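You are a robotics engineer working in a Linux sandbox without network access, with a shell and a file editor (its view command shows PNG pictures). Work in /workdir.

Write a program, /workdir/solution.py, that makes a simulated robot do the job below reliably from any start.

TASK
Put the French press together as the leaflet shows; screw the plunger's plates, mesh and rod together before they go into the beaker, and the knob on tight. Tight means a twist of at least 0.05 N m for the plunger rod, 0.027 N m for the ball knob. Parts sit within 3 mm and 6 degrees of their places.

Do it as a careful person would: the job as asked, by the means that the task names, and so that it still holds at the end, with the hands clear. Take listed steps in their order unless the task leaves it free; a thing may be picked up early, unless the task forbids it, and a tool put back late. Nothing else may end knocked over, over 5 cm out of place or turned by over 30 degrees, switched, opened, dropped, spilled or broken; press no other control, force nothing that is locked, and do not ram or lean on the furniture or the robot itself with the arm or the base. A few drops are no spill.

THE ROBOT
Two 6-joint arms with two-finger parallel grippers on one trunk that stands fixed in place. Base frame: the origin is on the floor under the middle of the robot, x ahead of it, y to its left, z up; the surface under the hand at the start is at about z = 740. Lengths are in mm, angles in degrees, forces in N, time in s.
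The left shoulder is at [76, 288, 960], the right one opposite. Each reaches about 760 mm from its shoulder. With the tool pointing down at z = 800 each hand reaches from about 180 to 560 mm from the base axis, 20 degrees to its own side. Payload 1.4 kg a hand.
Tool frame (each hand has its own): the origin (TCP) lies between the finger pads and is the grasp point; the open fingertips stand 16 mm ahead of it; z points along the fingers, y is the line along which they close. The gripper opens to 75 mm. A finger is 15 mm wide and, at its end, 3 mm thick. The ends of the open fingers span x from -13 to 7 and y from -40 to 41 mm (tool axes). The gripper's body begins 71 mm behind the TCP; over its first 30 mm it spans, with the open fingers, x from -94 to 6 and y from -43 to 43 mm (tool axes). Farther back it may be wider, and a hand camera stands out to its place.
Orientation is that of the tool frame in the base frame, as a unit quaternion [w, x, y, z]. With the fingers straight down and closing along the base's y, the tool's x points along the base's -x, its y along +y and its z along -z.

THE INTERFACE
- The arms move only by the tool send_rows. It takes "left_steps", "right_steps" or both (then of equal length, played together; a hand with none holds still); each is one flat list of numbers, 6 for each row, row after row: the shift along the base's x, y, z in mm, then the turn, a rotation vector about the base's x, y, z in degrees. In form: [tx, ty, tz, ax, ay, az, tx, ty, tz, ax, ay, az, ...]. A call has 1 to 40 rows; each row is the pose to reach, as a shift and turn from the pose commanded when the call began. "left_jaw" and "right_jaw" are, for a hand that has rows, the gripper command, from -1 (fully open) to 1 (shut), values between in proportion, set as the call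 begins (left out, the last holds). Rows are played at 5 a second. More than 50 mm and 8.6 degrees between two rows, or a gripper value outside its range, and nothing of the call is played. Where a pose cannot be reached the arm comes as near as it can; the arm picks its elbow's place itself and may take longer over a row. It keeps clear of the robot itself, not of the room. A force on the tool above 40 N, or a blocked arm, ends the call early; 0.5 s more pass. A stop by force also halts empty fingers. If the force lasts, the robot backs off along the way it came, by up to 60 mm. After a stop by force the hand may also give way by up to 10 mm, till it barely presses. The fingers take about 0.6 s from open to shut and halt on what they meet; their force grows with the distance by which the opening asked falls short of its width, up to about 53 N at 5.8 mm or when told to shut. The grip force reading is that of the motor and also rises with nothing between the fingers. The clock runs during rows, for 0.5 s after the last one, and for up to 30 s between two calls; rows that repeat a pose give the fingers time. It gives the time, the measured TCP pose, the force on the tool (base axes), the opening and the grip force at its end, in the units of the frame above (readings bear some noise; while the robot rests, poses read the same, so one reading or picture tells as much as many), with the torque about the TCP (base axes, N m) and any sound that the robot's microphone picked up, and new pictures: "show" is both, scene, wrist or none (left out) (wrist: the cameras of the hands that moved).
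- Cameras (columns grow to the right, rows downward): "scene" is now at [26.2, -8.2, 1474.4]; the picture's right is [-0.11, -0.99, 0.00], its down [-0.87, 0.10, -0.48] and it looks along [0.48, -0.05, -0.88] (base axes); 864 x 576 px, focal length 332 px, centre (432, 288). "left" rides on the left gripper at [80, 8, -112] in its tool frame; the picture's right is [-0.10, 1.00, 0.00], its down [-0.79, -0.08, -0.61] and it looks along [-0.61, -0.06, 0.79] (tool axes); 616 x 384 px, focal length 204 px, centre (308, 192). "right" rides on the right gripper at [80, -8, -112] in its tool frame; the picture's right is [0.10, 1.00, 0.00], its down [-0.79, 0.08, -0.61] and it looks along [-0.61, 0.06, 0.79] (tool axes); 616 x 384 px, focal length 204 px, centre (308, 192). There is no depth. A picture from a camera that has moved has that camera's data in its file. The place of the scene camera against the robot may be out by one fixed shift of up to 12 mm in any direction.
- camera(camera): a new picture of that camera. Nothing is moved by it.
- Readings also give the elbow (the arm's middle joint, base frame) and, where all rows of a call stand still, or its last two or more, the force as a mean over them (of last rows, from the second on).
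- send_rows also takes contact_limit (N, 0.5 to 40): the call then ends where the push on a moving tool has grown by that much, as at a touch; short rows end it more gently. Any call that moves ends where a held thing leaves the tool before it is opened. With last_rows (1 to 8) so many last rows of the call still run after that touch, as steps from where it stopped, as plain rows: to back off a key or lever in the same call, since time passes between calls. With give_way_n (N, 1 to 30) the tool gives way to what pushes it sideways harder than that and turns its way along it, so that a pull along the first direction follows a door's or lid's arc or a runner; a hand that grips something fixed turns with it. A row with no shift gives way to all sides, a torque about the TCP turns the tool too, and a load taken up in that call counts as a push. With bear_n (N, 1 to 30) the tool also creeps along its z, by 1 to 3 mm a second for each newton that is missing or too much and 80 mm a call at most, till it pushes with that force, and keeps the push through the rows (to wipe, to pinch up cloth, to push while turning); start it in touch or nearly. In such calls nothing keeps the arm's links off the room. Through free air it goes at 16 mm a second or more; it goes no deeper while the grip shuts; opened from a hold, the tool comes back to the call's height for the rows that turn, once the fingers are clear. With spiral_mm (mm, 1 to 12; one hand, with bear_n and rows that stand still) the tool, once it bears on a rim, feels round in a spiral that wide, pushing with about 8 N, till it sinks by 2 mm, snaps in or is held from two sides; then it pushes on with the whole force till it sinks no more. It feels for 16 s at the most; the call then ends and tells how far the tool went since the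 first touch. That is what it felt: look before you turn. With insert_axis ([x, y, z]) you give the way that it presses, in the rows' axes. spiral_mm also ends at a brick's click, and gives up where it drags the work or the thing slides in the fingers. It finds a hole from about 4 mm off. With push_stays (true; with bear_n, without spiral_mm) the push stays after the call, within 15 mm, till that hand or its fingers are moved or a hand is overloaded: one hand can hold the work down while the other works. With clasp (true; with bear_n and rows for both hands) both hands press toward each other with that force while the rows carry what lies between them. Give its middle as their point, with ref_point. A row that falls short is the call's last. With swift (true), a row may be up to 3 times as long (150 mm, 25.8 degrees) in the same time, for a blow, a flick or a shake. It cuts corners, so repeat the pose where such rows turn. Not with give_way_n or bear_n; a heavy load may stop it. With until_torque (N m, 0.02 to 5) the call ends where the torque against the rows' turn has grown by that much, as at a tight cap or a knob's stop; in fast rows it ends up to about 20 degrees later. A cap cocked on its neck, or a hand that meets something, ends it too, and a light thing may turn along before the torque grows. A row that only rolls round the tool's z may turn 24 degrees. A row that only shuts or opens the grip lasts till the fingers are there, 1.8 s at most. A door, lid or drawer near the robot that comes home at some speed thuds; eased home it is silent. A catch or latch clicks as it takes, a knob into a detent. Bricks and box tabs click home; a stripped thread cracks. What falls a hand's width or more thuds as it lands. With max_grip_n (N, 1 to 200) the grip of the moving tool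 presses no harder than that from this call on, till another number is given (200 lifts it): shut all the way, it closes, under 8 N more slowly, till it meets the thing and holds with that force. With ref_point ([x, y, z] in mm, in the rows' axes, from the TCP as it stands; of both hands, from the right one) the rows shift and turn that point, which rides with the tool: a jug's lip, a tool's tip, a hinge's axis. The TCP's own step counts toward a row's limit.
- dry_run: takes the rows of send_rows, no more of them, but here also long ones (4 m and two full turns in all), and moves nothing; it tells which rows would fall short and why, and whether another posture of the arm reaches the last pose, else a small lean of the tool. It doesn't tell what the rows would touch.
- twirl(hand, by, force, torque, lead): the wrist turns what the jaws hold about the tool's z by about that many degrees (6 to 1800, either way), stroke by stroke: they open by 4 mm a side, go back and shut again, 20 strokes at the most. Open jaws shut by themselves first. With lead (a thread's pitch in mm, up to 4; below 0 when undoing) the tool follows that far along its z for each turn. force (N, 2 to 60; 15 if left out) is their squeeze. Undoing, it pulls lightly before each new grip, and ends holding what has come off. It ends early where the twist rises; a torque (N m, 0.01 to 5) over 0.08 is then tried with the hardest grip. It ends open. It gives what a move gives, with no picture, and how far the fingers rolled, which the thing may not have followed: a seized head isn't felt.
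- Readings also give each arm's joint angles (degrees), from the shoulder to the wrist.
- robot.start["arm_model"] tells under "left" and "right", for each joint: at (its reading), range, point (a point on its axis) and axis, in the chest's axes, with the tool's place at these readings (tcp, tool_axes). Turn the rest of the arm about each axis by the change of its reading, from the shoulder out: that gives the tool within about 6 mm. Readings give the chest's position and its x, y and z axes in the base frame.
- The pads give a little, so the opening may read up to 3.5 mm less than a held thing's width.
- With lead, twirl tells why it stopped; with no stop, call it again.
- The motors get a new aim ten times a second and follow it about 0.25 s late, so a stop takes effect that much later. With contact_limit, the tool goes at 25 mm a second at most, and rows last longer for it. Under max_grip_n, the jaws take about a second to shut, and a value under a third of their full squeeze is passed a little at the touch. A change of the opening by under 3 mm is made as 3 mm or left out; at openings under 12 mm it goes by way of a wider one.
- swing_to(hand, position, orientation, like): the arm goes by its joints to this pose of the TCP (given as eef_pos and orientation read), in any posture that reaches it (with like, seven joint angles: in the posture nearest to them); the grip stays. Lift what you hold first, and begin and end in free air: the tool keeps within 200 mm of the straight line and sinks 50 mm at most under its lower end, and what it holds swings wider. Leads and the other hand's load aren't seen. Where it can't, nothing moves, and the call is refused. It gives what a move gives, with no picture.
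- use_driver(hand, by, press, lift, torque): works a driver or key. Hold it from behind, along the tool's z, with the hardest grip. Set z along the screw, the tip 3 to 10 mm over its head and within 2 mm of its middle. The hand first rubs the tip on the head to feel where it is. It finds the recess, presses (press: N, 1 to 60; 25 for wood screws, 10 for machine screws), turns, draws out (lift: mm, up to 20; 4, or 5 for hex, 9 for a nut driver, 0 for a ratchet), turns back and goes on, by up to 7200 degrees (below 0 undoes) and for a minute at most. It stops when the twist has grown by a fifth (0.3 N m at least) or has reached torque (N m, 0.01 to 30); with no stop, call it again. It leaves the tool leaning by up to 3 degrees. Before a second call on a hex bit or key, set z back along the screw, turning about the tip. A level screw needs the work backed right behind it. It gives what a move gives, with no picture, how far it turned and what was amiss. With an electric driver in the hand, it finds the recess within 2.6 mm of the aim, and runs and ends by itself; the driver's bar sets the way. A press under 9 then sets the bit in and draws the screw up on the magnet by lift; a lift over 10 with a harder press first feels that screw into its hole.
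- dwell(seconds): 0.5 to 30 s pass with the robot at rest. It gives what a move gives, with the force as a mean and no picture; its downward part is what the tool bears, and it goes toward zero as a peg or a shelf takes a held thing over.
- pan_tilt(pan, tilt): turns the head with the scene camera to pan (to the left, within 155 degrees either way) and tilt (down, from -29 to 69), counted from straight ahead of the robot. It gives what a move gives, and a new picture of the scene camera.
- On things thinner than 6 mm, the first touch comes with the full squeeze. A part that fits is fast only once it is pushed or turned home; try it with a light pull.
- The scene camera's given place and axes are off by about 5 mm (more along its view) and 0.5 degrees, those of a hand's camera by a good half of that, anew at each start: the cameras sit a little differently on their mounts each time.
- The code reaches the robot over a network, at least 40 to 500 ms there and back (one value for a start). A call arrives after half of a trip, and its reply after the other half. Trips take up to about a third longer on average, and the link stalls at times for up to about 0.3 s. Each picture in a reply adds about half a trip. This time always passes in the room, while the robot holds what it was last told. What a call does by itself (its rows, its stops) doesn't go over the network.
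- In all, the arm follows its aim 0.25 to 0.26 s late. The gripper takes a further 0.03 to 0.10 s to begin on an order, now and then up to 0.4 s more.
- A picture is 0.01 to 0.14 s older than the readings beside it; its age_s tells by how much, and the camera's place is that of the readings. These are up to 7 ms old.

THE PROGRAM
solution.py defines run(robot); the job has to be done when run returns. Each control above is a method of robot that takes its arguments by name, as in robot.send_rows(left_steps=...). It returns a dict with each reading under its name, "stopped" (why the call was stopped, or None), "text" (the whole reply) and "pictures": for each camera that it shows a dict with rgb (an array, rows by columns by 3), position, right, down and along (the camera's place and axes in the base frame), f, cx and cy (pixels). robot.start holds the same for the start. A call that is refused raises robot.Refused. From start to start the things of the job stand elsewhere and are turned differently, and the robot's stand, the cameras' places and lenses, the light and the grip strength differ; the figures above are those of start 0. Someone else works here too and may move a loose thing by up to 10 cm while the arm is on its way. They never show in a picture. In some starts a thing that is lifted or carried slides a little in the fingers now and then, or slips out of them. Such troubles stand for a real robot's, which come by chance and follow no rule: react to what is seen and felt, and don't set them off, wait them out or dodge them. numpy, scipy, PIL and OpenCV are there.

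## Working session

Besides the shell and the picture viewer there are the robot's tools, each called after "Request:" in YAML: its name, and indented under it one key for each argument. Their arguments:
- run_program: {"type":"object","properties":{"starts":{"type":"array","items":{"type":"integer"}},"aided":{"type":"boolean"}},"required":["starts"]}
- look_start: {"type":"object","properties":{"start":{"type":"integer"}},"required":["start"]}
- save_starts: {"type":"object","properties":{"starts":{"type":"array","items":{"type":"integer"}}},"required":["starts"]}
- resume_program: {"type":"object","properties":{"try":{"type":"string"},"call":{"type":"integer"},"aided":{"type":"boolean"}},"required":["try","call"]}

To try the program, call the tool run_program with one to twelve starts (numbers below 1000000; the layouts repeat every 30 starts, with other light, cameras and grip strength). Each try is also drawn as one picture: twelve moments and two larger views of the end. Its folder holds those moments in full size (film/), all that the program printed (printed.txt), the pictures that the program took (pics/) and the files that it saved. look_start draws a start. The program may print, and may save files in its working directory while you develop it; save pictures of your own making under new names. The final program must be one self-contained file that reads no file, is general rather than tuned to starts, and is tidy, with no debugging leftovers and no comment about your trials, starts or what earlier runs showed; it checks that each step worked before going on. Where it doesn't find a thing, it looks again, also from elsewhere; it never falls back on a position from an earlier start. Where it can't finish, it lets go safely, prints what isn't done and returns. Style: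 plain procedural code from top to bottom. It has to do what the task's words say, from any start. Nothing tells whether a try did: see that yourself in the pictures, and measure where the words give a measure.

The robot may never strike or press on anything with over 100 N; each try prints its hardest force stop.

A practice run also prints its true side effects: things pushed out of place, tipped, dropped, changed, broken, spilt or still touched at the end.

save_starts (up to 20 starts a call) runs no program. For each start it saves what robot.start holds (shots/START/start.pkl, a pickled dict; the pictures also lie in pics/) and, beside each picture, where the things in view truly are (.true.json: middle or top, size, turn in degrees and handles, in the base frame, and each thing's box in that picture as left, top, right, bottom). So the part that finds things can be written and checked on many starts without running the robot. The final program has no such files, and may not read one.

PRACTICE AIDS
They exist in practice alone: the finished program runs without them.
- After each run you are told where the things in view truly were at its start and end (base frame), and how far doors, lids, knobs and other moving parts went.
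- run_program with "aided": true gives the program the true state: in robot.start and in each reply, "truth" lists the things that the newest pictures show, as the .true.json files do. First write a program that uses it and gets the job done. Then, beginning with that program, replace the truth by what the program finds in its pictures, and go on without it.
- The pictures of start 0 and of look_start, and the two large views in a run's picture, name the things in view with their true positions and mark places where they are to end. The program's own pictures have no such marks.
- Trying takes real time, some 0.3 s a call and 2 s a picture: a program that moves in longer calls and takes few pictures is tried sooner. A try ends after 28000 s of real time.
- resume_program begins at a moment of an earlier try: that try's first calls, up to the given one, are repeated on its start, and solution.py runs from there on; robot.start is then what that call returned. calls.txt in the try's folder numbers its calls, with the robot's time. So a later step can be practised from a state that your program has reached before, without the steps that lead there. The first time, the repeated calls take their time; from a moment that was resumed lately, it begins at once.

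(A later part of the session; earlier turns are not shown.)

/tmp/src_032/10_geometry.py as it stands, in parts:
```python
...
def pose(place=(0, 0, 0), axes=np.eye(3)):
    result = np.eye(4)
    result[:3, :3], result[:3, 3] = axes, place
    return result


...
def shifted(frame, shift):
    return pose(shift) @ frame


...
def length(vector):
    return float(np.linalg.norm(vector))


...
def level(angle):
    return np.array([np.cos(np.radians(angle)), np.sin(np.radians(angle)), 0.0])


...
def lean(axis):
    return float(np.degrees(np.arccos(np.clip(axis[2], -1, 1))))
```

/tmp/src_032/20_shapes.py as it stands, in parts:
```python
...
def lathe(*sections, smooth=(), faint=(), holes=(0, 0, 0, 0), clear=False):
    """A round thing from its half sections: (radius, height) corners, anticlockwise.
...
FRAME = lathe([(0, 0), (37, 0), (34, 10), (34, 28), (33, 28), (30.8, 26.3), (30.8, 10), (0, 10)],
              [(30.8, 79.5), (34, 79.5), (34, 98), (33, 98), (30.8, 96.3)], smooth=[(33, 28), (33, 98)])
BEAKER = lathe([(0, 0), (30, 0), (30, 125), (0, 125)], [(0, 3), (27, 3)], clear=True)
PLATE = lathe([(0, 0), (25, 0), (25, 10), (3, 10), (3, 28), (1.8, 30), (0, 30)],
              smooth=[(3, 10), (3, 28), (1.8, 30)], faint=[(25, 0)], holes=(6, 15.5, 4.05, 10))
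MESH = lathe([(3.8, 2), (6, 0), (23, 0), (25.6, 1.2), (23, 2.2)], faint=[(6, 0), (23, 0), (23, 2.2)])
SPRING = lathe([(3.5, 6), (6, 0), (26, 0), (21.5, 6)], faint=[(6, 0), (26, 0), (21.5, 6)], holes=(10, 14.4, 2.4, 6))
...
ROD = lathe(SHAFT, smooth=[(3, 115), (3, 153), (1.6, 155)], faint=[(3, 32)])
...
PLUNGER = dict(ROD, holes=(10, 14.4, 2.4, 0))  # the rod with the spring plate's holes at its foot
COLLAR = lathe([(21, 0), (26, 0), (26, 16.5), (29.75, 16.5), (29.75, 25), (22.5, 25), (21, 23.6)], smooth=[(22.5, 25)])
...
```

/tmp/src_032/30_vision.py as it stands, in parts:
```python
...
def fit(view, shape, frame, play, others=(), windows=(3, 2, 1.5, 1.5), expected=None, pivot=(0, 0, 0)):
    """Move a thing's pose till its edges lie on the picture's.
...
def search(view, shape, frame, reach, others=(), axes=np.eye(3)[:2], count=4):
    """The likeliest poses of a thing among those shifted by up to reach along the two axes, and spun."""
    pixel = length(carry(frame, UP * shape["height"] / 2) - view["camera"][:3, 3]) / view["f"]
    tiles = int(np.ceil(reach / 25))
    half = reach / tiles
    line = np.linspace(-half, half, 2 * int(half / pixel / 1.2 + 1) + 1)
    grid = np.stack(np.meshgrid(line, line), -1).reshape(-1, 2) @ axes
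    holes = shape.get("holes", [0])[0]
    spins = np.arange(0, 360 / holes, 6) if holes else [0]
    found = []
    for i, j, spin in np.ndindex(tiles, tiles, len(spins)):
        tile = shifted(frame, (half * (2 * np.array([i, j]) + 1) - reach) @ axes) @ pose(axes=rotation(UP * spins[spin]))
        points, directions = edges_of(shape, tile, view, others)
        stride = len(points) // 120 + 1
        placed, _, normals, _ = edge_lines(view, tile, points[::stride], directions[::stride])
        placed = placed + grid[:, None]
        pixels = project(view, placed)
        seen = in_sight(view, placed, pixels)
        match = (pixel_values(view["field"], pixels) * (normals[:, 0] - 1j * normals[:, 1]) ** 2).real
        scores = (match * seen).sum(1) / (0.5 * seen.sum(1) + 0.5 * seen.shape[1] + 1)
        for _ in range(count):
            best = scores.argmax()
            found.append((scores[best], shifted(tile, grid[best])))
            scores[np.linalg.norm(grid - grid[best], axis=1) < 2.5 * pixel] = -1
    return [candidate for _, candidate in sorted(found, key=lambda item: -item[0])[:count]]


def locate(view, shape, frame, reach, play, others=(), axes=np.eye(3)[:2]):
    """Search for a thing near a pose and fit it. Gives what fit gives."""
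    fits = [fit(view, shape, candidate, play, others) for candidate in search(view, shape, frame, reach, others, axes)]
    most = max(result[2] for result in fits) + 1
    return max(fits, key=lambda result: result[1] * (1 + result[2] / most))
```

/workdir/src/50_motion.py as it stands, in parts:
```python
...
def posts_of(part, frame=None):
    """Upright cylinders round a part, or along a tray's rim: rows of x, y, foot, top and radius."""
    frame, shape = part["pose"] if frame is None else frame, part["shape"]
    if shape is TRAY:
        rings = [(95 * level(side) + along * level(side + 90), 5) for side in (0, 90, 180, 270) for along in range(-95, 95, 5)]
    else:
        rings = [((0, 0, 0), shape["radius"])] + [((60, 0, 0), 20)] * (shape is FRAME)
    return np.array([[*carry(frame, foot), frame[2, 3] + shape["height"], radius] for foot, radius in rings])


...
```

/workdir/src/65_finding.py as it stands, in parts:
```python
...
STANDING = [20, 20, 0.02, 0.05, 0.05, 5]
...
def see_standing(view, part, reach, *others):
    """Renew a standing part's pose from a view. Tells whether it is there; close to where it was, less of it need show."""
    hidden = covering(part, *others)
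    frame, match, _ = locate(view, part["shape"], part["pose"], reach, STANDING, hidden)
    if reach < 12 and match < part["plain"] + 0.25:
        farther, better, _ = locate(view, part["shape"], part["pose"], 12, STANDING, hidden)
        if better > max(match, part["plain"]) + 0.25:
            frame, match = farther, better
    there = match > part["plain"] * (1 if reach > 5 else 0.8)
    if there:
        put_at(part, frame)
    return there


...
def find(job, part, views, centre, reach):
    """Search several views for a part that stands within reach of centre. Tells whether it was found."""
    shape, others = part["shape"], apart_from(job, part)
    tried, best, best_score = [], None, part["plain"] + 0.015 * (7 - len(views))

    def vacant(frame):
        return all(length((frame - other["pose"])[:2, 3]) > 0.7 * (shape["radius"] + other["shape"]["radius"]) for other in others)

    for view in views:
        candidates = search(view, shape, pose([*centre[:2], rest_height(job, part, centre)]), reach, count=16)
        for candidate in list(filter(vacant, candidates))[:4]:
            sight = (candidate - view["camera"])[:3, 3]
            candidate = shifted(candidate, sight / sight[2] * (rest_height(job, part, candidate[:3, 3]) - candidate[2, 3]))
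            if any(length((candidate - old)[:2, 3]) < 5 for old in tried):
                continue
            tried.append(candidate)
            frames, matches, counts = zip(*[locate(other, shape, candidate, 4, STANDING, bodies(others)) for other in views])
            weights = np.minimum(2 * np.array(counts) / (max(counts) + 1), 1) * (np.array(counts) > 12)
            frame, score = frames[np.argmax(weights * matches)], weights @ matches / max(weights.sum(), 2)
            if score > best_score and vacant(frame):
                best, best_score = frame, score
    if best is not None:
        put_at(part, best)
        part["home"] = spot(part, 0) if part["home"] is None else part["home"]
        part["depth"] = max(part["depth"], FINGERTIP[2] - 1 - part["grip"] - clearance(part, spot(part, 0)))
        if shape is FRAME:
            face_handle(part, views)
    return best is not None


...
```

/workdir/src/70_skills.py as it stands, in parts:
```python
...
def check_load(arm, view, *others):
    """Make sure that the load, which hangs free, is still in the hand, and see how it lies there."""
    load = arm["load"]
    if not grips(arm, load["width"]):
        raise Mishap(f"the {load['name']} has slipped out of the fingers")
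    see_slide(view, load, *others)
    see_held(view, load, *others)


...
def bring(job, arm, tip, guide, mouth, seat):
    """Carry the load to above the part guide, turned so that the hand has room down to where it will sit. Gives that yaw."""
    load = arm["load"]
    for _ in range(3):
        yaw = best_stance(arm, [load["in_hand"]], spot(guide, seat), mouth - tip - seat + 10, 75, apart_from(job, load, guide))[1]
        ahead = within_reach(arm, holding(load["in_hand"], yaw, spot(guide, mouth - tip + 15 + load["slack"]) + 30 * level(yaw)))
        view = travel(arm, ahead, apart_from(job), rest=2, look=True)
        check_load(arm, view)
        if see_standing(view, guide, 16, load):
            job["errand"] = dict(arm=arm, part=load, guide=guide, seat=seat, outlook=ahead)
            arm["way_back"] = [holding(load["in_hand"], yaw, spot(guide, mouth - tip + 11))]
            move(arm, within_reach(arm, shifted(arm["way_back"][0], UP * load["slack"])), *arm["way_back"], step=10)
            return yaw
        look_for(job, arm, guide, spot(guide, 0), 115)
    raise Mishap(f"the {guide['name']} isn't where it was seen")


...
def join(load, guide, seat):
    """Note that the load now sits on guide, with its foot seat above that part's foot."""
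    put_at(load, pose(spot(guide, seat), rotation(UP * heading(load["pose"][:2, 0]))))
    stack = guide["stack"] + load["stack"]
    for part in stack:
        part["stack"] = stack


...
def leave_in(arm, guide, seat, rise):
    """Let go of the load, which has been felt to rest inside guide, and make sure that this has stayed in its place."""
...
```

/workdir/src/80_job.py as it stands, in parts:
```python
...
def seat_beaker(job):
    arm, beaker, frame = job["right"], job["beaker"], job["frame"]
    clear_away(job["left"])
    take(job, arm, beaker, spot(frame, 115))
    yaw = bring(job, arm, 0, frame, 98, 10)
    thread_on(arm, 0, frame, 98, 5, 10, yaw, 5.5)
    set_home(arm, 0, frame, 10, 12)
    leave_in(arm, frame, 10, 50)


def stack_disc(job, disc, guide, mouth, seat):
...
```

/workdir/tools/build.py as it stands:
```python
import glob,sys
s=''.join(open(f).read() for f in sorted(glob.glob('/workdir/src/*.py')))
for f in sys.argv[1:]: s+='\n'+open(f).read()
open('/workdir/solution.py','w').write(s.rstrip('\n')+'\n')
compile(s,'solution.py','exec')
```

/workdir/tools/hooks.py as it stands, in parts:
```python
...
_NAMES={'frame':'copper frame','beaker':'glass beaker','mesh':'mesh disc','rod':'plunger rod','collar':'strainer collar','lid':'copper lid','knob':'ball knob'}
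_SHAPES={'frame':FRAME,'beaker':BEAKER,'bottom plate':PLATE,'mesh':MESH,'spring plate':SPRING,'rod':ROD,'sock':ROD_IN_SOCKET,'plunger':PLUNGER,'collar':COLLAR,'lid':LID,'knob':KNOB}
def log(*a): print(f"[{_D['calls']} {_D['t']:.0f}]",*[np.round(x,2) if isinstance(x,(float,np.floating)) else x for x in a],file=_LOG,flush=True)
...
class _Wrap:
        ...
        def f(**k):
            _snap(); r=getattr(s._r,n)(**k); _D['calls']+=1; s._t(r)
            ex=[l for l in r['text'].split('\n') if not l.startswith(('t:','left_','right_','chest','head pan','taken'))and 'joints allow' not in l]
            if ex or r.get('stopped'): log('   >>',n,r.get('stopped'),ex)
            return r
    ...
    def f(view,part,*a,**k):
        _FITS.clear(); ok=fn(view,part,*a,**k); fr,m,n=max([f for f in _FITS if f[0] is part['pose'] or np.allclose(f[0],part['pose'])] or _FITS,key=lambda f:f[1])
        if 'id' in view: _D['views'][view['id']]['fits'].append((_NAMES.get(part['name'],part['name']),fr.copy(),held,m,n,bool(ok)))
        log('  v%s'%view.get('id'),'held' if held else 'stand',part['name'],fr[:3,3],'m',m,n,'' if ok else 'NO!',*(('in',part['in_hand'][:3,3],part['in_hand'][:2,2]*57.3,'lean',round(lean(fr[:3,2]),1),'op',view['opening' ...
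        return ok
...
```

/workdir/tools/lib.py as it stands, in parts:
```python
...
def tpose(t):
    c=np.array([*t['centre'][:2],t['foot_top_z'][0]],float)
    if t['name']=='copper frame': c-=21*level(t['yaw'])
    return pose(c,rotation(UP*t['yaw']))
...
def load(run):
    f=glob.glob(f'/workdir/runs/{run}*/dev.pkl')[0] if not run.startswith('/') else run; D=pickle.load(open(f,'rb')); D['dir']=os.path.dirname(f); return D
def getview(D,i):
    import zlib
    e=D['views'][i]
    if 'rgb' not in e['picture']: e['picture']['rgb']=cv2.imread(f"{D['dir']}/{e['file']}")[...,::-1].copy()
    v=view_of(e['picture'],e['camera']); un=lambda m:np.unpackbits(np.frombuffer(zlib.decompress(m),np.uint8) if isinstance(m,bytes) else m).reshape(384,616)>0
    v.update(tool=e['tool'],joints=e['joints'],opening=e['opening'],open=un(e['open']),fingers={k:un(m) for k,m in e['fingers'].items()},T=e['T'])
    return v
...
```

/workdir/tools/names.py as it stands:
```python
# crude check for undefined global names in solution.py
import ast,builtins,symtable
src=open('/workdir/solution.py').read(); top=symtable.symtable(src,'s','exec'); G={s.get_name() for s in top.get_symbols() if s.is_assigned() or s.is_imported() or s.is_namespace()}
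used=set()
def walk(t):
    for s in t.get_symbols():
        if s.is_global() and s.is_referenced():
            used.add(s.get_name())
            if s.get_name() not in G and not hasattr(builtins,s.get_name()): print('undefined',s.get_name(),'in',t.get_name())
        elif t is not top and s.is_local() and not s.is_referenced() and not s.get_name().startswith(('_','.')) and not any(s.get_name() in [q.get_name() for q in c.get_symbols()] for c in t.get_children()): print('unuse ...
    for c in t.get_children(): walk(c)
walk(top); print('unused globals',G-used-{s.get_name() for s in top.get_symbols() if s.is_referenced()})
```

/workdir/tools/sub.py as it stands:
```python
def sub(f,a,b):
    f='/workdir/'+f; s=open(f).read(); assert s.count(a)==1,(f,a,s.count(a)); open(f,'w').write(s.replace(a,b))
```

View /workdir/view/a.png

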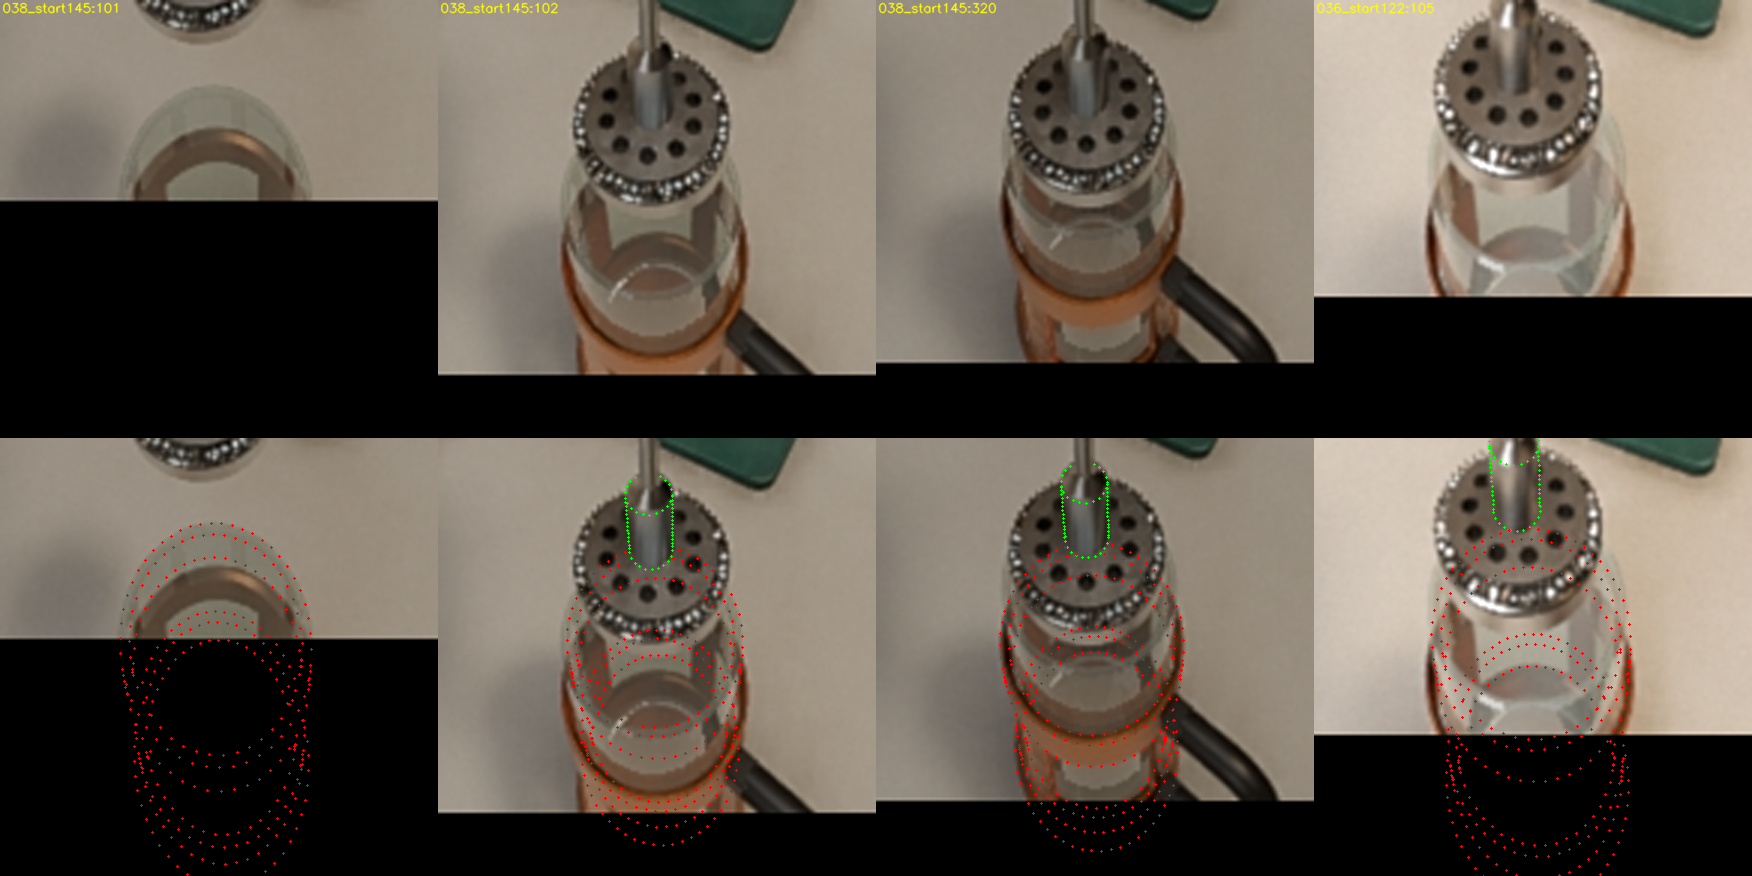

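```bash
cd /workdir; cat > /tmp/t3.py <<'E'
exec(open('/workdir/tools/lib.py').read())
def withrim(sec,faint):
    s=lathe(*[list(map(tuple,x)) for x in FRAME['sections']],sec,smooth=FRAME['smooth'],faint=faint); s['solid']=FRAME['solid']; return s
V={'old':FRAME,'rim':withrim([(27,98),(30,98),(30,135),(27,135)],[(27,98),(30,98),(27,135)]),'rim2':withrim([(27,98),(30,98),(30,135),(27,135)],[(27,98),(30,98)])}
rng=np.random.default_rng(0)
for d in sorted(glob.glob('/workdir/runs/'+sys.argv[1]+'_start*')):
    D=load(d+'/dev.pkl'); cnt={}
    for i,e in enumerate(D['views']):
        F={(f[0],f[2]):f for f in e['fits']}
        for held in ('plunger rod','strainer collar'):
            if (held,True) in F and ('copper frame',False) in F:
                cnt[held]=cnt.get(held,0)+1
                if cnt[held]>3: continue
                v=getview(D,i); h=F[held,True][1]; T=e['T']
                ref=F['copper frame',False][1].copy(); ref[:2,3]=(h+tpose(T['glass beaker'])-tpose(T[held]))[:2,3]
                if held=='plunger rod': hid=[(ROD,h)]+[(s,h@pose([0,0,z])) for s,z in((SPRING,-6),(MESH,-8),(PLATE,-18))]
                else: hid=[(COLLAR,h),(ROD,ref@pose([0,0,31]))]+[(s,ref@pose([0,0,31+z])) for s,z in((SPRING,-6),(MESH,-8),(PLATE,-18))]
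                st=shifted(ref,[*rng.uniform(-5,5,2),0]); out=[]
                for k,s in V.items():
                    o,m,c=locate(v,s,st,16,STANDING,hid); out.append(f"{length((o-ref)[:2,3]):5.1f} {m:.2f} {c:3d}")
                print(d[-12:],i,held[:4],cnt[held],round(lean(-v['tool'][:3,2])),' | '.join(out),flush=True)
E
(timeout 570 python3 /tmp/t3.py "03[67]" > /tmp/o1.txt &  timeout 570 python3 /tmp/t3.py "03[48]" > /tmp/o2.txt; wait); cat /tmp/o1.txt /tmp/o2.txt > /tmp/o.txt; python3 - <<'E'
import numpy as np
R=[l.replace('|','').split() for l in open('/tmp/o.txt')]
for h in ('plun','stra'):
  for k in '123':
    A=np.array([[float(x) for x in r[4:]] for r in R if r[2]==h and r[3]==k])
    print(h,k,len(A),'pitch',np.percentile(A[:,0],[10,50,90]),[(int((A[:,c]>5).sum()),round(np.median(A[:,c]),1),round(np.percentile(A[:,c+1],5),2),round(np.median(A[:,c+1]),2),int(np.median(A[:,c+2]))) for c in (1,4,7)])
for r in R:
    if max(float(r[c]) for c in (5,8,11))>5: print(*r)
E
```

```text
plun 1 46 pitch [21.  25.  30.5] [(25, np.float64(5.2), np.float64(0.32), np.float64(0.68), 91), (22, np.float64(4.9), np.float64(0.48), np.float64(0.68), 113), (23, np.float64(5.0), np.float64(0.4), np.float64(0.58), 139)]
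plun 2 46 pitch [18. 24. 29.] [(4, np.float64(2.2), np.float64(0.38), np.float64(0.59), 218), (3, np.float64(2.2), np.float64(0.39), np.float64(0.57), 262), (6, np.float64(2.3), np.float64(0.38), np.float64(0.56), 283)]
plun 3 46 pitch [18.5 24.  27.5] [(7, np.float64(1.8), np.float64(0.4), np.float64(0.6), 219), (4, np.float64(1.8), np.float64(0.36), np.float64(0.57), 262), (7, np.float64(2.0), np.float64(0.36), np.float64(0.53), 287)]
stra 1 45 pitch [ 4.  7. 16.] [(3, np.float64(2.2), np.float64(0.42), np.float64(0.54), 345), (0, np.float64(1.9), np.float64(0.41), np.float64(0.53), 419), (1, np.float64(1.9), np.float64(0.38), np.float64(0.51), 468)]
stra 2 45 pitch [ 0.  3. 16.] [(0, np.float64(1.8), np.float64(0.44), np.float64(0.6), 378), (0, np.float64(1.7), np.float64(0.47), np.float64(0.59), 447), (0, np.float64(1.6), np.float64(0.39), np.float64(0.57), 485)]
stra 3 45 pitch [ 0.  4. 16.] [(2, np.float64(1.5), np.float64(0.45), np.float64(0.6), 380), (0, np.float64(1.4), np.float64(0.43), np.float64(0.6), 444), (1, np.float64(1.4), np.float64(0.45), np.float64(0.59), 470)]
036_start112 114 plun 1 21 8.3 0.72 121 8.3 0.77 156 8.3 0.70 186
036_start112 128 stra 3 0 5.1 0.49 367 1.2 0.63 439 7.6 0.45 408
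036_start119 158 plun 1 34 8.5 0.60 26 8.6 0.49 39 8.6 0.42 51
036_start119 159 plun 2 29 21.9 0.37 107 2.3 0.71 90 2.2 0.65 109
036_start120 100 plun 1 21 5.2 0.61 168 5.4 0.59 215 5.5 0.53 250
036_start121 100 plun 1 26 5.9 0.53 101 5.9 0.47 136 5.9 0.41 166
036_start122 101 plun 1 33 11.4 0.39 43 7.5 0.78 19 7.5 0.46 34
036_start122 102 plun 2 30 8.3 0.40 131 4.3 0.33 159 4.2 0.33 189
036_start122 103 plun 3 28 1.4 0.62 108 7.5 0.36 175 1.6 0.37 193
036_start124 98 plun 1 26 11.2 0.34 125 4.1 0.64 105 4.2 0.58 126
036_start124 99 plun 2 26 3.6 0.57 202 3.7 0.58 244 6.9 0.41 254
036_start125 99 plun 1 28 17.6 0.35 124 3.7 0.71 85 4.1 0.59 108
036_start131 137 plun 1 29 7.9 0.82 77 7.9 0.76 107 7.9 0.68 134
037_start134 106 plun 1 24 5.2 0.53 119 5.3 0.50 153 5.2 0.47 179
037_start135 99 plun 1 23 3.9 0.62 137 3.9 0.59 171 6.5 0.33 234
037_start135 112 stra 3 1 6.5 0.47 353 3.5 0.43 418 3.5 0.43 442
037_start136 98 plun 2 29 2.3 0.56 154 2.4 0.48 200 7.7 0.41 223
037_start136 99 plun 3 28 8.1 0.43 162 0.6 0.48 192 0.7 0.46 218
037_start137 107 stra 1 6 5.3 0.53 342 1.9 0.60 411 1.9 0.58 458
037_start138 115 stra 1 6 7.5 0.50 346 3.7 0.53 409 3.5 0.49 458
037_start148 100 plun 1 32 12.5 0.49 63 7.2 0.77 50 7.1 0.65 70
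037_start148 102 plun 3 28 1.7 0.73 153 1.7 0.72 196 8.3 0.47 221
037_start154 100 plun 1 28 6.5 0.68 53 6.4 0.64 81 6.4 0.57 104
037_start161 97 plun 1 27 5.3 0.77 59 5.4 0.74 88 5.5 0.65 114
034_start103 99 plun 2 28 2.5 0.55 174 6.9 0.42 231 6.9 0.40 249
034_start103 100 plun 3 27 1.0 0.57 162 7.5 0.35 216 8.4 0.34 228
034_start106 95 plun 1 29 26.4 0.30 147 8.6 0.66 87 8.7 0.57 114
034_start106 97 plun 3 24 7.2 0.46 218 1.5 0.54 262 1.5 0.52 287
034_start109 127 plun 1 25 14.1 0.32 161 20.5 0.45 160 20.4 0.40 189
034_start109 128 plun 2 27 16.9 0.33 168 18.2 0.30 209 18.3 0.30 238
034_start109 129 plun 3 22 20.7 0.37 224 17.8 0.35 253 17.9 0.37 256
034_start110 103 plun 3 21 5.6 0.41 244 3.2 0.37 290 2.1 0.36 304
034_start112 96 plun 1 22 7.8 0.69 125 7.8 0.70 160 7.8 0.65 190
034_start114 100 plun 3 24 9.4 0.46 211 0.6 0.58 256 8.3 0.43 259
034_start115 101 plun 1 29 8.5 0.97 34 8.4 0.90 60 8.4 0.78 81
034_start115 102 plun 2 25 3.8 0.63 202 3.8 0.63 252 5.9 0.49 264
034_start116 97 plun 1 25 7.7 0.68 91 7.7 0.60 128 7.7 0.52 158
034_start118 98 plun 1 30 10.7 0.35 62 6.9 0.67 49 6.9 0.51 69
038_start139 96 plun 1 25 6.8 0.69 126 6.6 0.69 165 6.7 0.63 196
038_start141 96 plun 1 26 18.1 0.31 113 1.9 0.68 81 1.5 0.53 103
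038_start142 99 plun 1 20 5.1 0.68 166 5.1 0.67 209 5.1 0.64 245
038_start142 101 plun 3 19 1.7 0.60 263 6.3 0.48 294 2.3 0.49 324
038_start144 103 plun 2 24 1.3 0.66 210 8.6 0.48 254 8.5 0.47 273
038_start144 104 plun 3 24 0.9 0.62 210 0.9 0.60 256 7.6 0.48 268
038_start144 111 stra 1 9 4.6 0.42 353 4.9 0.38 431 5.4 0.38 479
038_start145 101 plun 1 27 7.9 0.72 47 8.1 0.81 70 8.1 0.65 91
038_start145 102 plun 2 21 8.3 0.41 229 3.0 0.41 264 1.9 0.49 285
038_start145 103 plun 3 21 15.2 0.39 232 1.7 0.52 218 1.7 0.49 248
038_start146 98 plun 1 24 5.9 0.69 79 5.8 0.70 112 5.8 0.61 139
038_start147 101 plun 3 18 2.2 0.63 283 2.2 0.59 326 5.3 0.43 352
038_start149 102 plun 1 32 6.9 0.72 31 7.0 0.72 54 7.0 0.56 75
038_start149 104 plun 3 27 21.9 0.34 165 0.2 0.57 185 24.0 0.33 225
038_start151 98 plun 1 23 6.9 0.82 68 6.8 0.83 99 6.9 0.73 123
038_start152 114 stra 1 12 11.8 0.56 327 0.9 0.61 412 1.2 0.45 459
```

```bash
cd /workdir; cat > /tmp/t4.py <<'E'
src=open('/tmp/t3.py').read()
src=src.replace("for k,s in V.items():","for s,n in ((V['old'],12),(V['rim'],8),(V['rim'],12)):").replace("o,m,c=locate(v,s,st,16,STANDING,hid)","o,m,c=loc(v,s,st,16,STANDING,hid,n)").replace("rng=np","""def loc(view,shape,frame,reach,play,others,n):
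    fits = [fit(view, shape, candidate, play, others) for candidate in search(view, shape, frame, reach, others, count=n)]
    most = max(result[2] for result in fits) + 1
    return max(fits, key=lambda result: result[1] * (1 + result[2] / most))
rng=np""")
exec(src)
E
cat > /tmp/s.py <<'E'
import numpy as np
R=[l.replace('|','').split() for l in open('/tmp/o.txt')]
for h in ('plun','stra'):
  for k in '123':
    A=np.array([[float(x) for x in r[4:]] for r in R if r[2]==h and r[3]==k])
    print(h,k,len(A),[(int((A[:,c]>(9 if k=='1' else 5)).sum()),float(round(np.percentile(A[:,c+1],5),2))) for c in (1,4,7)])
for r in R:
    if max(float(r[c]) for c in (5,8,11))>(9 if r[3]=='1' else 5): print(*r)
E
(timeout 570 python3 /tmp/t4.py "03[67]" > /tmp/o1.txt &  timeout 570 python3 /tmp/t4.py "03[48]" > /tmp/o2.txt; wait); cat /tmp/o1.txt /tmp/o2.txt > /tmp/o.txt; python3 /tmp/s.py
```

```text
plun 1 46 [(3, 0.42), (1, 0.48), (1, 0.48)]
plun 2 46 [(3, 0.46), (4, 0.42), (4, 0.42)]
plun 3 46 [(2, 0.5), (3, 0.39), (3, 0.39)]
stra 1 45 [(2, 0.42), (0, 0.43), (0, 0.43)]
stra 2 45 [(1, 0.46), (0, 0.47), (0, 0.47)]
stra 3 45 [(0, 0.5), (0, 0.49), (0, 0.49)]
036_start122 101 plun 1 33 11.4 0.39 43 7.5 0.78 19 7.5 0.78 19
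036_start122 103 plun 3 28 1.3 0.64 108 8.6 0.38 180 8.6 0.38 180
036_start126 102 plun 2 23 3.0 0.62 223 5.3 0.45 266 5.3 0.45 266
037_start132 116 stra 1 7 12.0 0.58 313 1.9 0.51 415 1.9 0.51 415
037_start148 100 plun 1 32 12.5 0.49 63 7.2 0.77 50 7.2 0.77 50
034_start103 99 plun 2 28 2.5 0.55 174 6.9 0.42 231 6.9 0.42 231
034_start106 97 plun 3 24 7.2 0.46 218 1.5 0.54 262 1.5 0.54 262
034_start109 127 plun 1 25 14.1 0.32 161 20.5 0.45 160 20.5 0.45 160
034_start109 128 plun 2 27 16.9 0.33 168 18.2 0.30 209 21.9 0.27 253
034_start109 129 plun 3 22 20.7 0.37 224 17.8 0.35 253 17.8 0.35 253
034_start110 102 plun 2 22 5.6 0.44 243 3.6 0.49 289 3.6 0.49 289
034_start116 107 stra 2 1 6.1 0.51 377 2.5 0.59 465 2.5 0.59 465
038_start142 101 plun 3 19 1.7 0.60 263 6.6 0.50 295 6.6 0.50 295
038_start144 103 plun 2 24 1.3 0.66 210 8.6 0.48 254 8.6 0.48 254
038_start145 102 plun 2 21 8.3 0.41 229 1.1 0.42 250 1.1 0.42 250
038_start152 114 stra 1 12 11.8 0.56 327 0.9 0.61 412 0.9 0.61 412
```

```bash
cd /workdir; cp src/30_vision.py /tmp/30_vision.bak; sed -i 's|stride = len(points) // 120 + 1|stride = len(points) // (120 if tiles > 1 else 600) + 1|' src/30_vision.py; sed -i "s/(V\['old'\],12),(V\['rim'\],8),(V\['rim'\],12)/(V['old'],4),(V['rim'],4),(V['rim'],8)/" /tmp/t4.py
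(timeout 570 python3 /tmp/t4.py "03[67]" > /tmp/o1.txt &  timeout 570 python3 /tmp/t4.py "03[48]" > /tmp/o2.txt; wait); cat /tmp/o1.txt /tmp/o2.txt > /tmp/o.txt; python3 /tmp/s.py
```

```text
plun 1 46 [(3, 0.46), (2, 0.48), (2, 0.48)]
plun 2 46 [(3, 0.46), (1, 0.4), (2, 0.4)]
plun 3 46 [(1, 0.5), (2, 0.45), (1, 0.5)]
stra 1 45 [(0, 0.42), (0, 0.41), (1, 0.41)]
stra 2 45 [(1, 0.49), (0, 0.47), (0, 0.47)]
stra 3 45 [(0, 0.51), (0, 0.46), (0, 0.49)]
036_start112 127 stra 2 0 8.0 0.49 360 0.9 0.63 459 0.9 0.63 459
036_start119 158 plun 1 34 8.5 0.58 26 10.2 0.91 13 10.2 0.91 13
036_start119 159 plun 2 29 17.6 0.45 107 2.2 0.75 91 2.2 0.75 91
036_start122 101 plun 1 33 11.4 0.39 43 7.5 0.78 19 7.5 0.78 19
037_start136 99 plun 3 28 0.6 0.50 148 8.0 0.37 204 0.6 0.50 192
034_start106 95 plun 1 29 24.4 0.31 144 8.6 0.66 87 8.6 0.66 87
034_start109 127 plun 1 25 20.5 0.52 124 20.5 0.45 160 20.5 0.45 160
034_start109 128 plun 2 27 21.2 0.34 161 20.2 0.31 207 20.2 0.31 207
034_start109 129 plun 3 22 20.7 0.37 224 17.8 0.35 253 17.8 0.35 253
038_start144 103 plun 2 24 1.3 0.67 210 3.2 0.38 265 10.5 0.38 264
038_start145 102 plun 2 21 17.8 0.39 228 1.7 0.49 259 1.7 0.49 259
038_start152 114 stra 1 12 1.0 0.63 338 5.1 0.45 419 11.6 0.46 408
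```

```bash
cd /workdir; cat > /tmp/p.py <<'E'
exec(open('tools/sub.py').read())
sub('src/20_shapes.py','''BEAKER = lathe(''','''FRAME_WITH_BEAKER = dict(FRAME, sections=[*FRAME["sections"], np.array([(27, 98), (30, 98), (30, 135), (27, 135)], float)],
                         faint=[(27, 98), (30, 98), (27, 135)])
BEAKER = lathe(''')
sub('src/50_motion.py','''(shape is FRAME)''','''(part["name"] == "frame")''')
sub('src/65_finding.py','''        if shape is FRAME:
''','''        if part["name"] == "frame":
''')
sub('src/65_finding.py','''        if better > max(match, part["plain"]) + 0.25:
            frame, match''','''        if better > max(match, part["plain"]) + 0.12:
            frame, match''')
sub('src/80_job.py','''    leave_in(arm, frame, 10, 50)
''','''    leave_in(arm, frame, 10, 50)
    frame["shape"] = FRAME_WITH_BEAKER
''')
sub('src/70_skills.py','''    load = arm["load"]
    for _ in range(3):
        yaw = best_stance''','''    load = arm["load"]
    lead = -15 if load["shape"] is PLUNGER else 30  # so far beyond the guide, the load leaves it in view
    for _ in range(3):
        yaw = best_stance''')
sub('src/70_skills.py',"+ 30 * level(yaw)))","+ lead * level(yaw)))")
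sub('tools/hooks.py',"_SHAPES={'frame':FRAME,","_SHAPES={'frame':FRAME,'fb':FRAME_WITH_BEAKER,")
E
python3 /tmp/p.py; grep -n "FRAME\b" src/*.py | cut -c1-170; W=190 tools/L 038_start145 708 727
```

```text
src/20_shapes.py:25:FRAME = lathe([(0, 0), (37, 0), (34, 10), (34, 28), (33, 28), (30.8, 26.3), (30.8, 10), (0, 10)],
src/20_shapes.py:27:FRAME_WITH_BEAKER = dict(FRAME, sections=[*FRAME["sections"], np.array([(27, 98), (30, 98), (30, 135), (27, 135)], float)],
src/65_finding.py:135:            scores[k] += np.sum((match - 0.3) * (seen & ~hides(FRAME, frame, placed, eye)))
src/80_job.py:6:    parts = [new_part("frame", FRAME, 0.28, 89, 5, 5.5, 200, aside=32.4), new_part("beaker", BEAKER, 0.25, 104, 4, 60, 25, slack=20),
[1493 2018] sits collar frame True 
[1493 2018] v333 stand collar [301.3 -25.4 858.5] m 0.84 188 y 38 dz 0.7 | 303 -28 859 t0 y-51
[1493 2018] SEAT_COLLAR 
[1493 2018] best_stance pitch 0 twist 0
[1494 2022] v334 stand lid [364.1 -329.8 744.] m 0.72 125 y -1 dz 2.1 | 367 -334 744 t0 y-90
[1495 2024] v335 stand lid [364.2 -329.9 744.] m 0.55 153 y -1 dz 2.5 | 367 -334 744 t0 y-90
[1498 2027] v336 stand lid [364.3 -330.3 744.] m 0.5 168 y -1 dz 2.8 | 367 -334 744 t0 y-90
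[1499 2029] v337 held lid [364.3 -328.8 744.] m 0.51 149 in [-2.2 0.6 21.7] [-0.2 -0.2] lean 0 op 58.8 | 367 -332 744 t0 y-90
[1501 2032] >> send_rows stopped in row 4 (right hand): the held thing left the tool; the commanded pose is now the measured one ['stopped in row 4 (right hand): the held thing left the tool
[1501 2032] !!! seat_lid Mishap('the right arm was stopped: stopped in row 4 (right hand): the held thing left the tool; the commanded pose is now the measured one') 
[1507 2044] find lid True [338,339] [361.7 -329.8 744.] | 365 -334 744 t0 y-88
[1508 2047] RECOVER False 
[1508 2047] best_stance pitch 0 twist 0
[1509 2050] v340 stand lid [362.1 -331.6 744.] m 0.71 125 y -1 dz 2.1 | 365 -334 744 t0 y-88
[1510 2052] v341 stand lid [363.1 -330.5 744.] m 0.51 150 y -1 dz 2.7 | 365 -334 744 t0 y-88
[1515 2057] v342 stand lid [362.4 -330.6 744.] m 0.47 169 y -1 dz 2.7 | 365 -334 744 t0 y-88
[1516 2059] v343 held lid [362.6 -329.6 744.] m 0.52 148 in [-0.5 0.5 22.2] [-0.2 -0.1] lean 0 op 58.5 | 365 -333 744 t0 y-87
[1518 2063] v344 held lid [359.7 -329.8 775.6] m 0.86 150 in [-0.6 0.5 20.8] [0.7 -0.1] lean 0.6 op 58.5 | 362 -333 774 t0 y-87
[1518 2063] take lid 
[1518 2063] best_stance pitch 1 twist 0
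```

```bash
cd /workdir; cat /tmp/knobspin.py | head -30; grep "grip_at knob\|tighten knob" runs/038_start141/log.txt | cut -c1-120 | tail -12
```

```text
import sys,glob,re
for f in sorted(glob.glob('/workdir/runs/03[124]_*/log.txt'))+sorted(glob.glob('/workdir/runs/02[89]_*/log.txt')):
    ys=[];xs=None
    for l in open(f):
        if 'grip_at knob' in l:
            m=re.search(r'\| (\S+) (\S+) (\S+) t\d+ y(\S+) \|',l); ys.append(float(m[4])); xs=m[1]
        if 'tighten knob' in l: break
    if ys: print(f.split('/')[-2],xs,[int((a-b)%360 if (a-b)%360<300 else (a-b)%360-360) for a,b in zip(ys,ys[1:])])
[541 1102] grip_at knob lid  r-b -7 k-r 15 | 300 -24 772 t0 y-22 | 300 -24 919 t0 y-7
[549 1127] grip_at knob lid  r-b -7 k-r 176 | 300 -24 772 t0 y-23 | 300 -25 919 t0 y153
[556 1151] grip_at knob lid  r-b -7 k-r -23 | 300 -24 772 t0 y-23 | 300 -25 918 t0 y-46
[562 1174] grip_at knob lid  r-b -7 k-r 138 | 300 -25 772 t1 y-24 | 300 -25 917 t1 y114
[568 1196] grip_at knob lid  r-b -7 k-r -23 | 300 -24 772 t0 y-62 | 300 -24 917 t0 y-85
[576 1221] grip_at knob lid  r-b -7 k-r -27 | 301 -24 772 t0 y103 | 301 -24 917 t0 y76
[582 1239] grip_at knob lid  r-b -7 k-r -27 | 300 -23 772 t0 y-95 | 299 -22 917 t0 y-122
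[585 1247] tighten knob lid True r-b -7 k-r -36 | 301 -24 772 t0 y-99 | 301 -24 917 t0 y-135
[588 1252] grip_at knob lid  r-b -7 k-r -36 | 300 -23 774 t1 y-99 | 299 -22 918 t1 y-135
[591 1258] tighten knob lid True r-b -7 k-r -36 | 301 -24 772 t0 y-102 | 301 -24 917 t0 y-138
[594 1262] grip_at knob lid  r-b -8 k-r -36 | 300 -24 772 t1 y-102 | 299 -24 917 t1 y-138
[597 1267] tighten knob lid True r-b -7 k-r -36 | 301 -25 772 t0 y-102 | 301 -25 917 t0 y-138
```

```bash
cd /workdir; python3 tools/build.py tools/hooks.py; python3 tools/names.py | grep -v unused
```

```text
undefined STATE in restore
undefined STATE_CALL in restore
```

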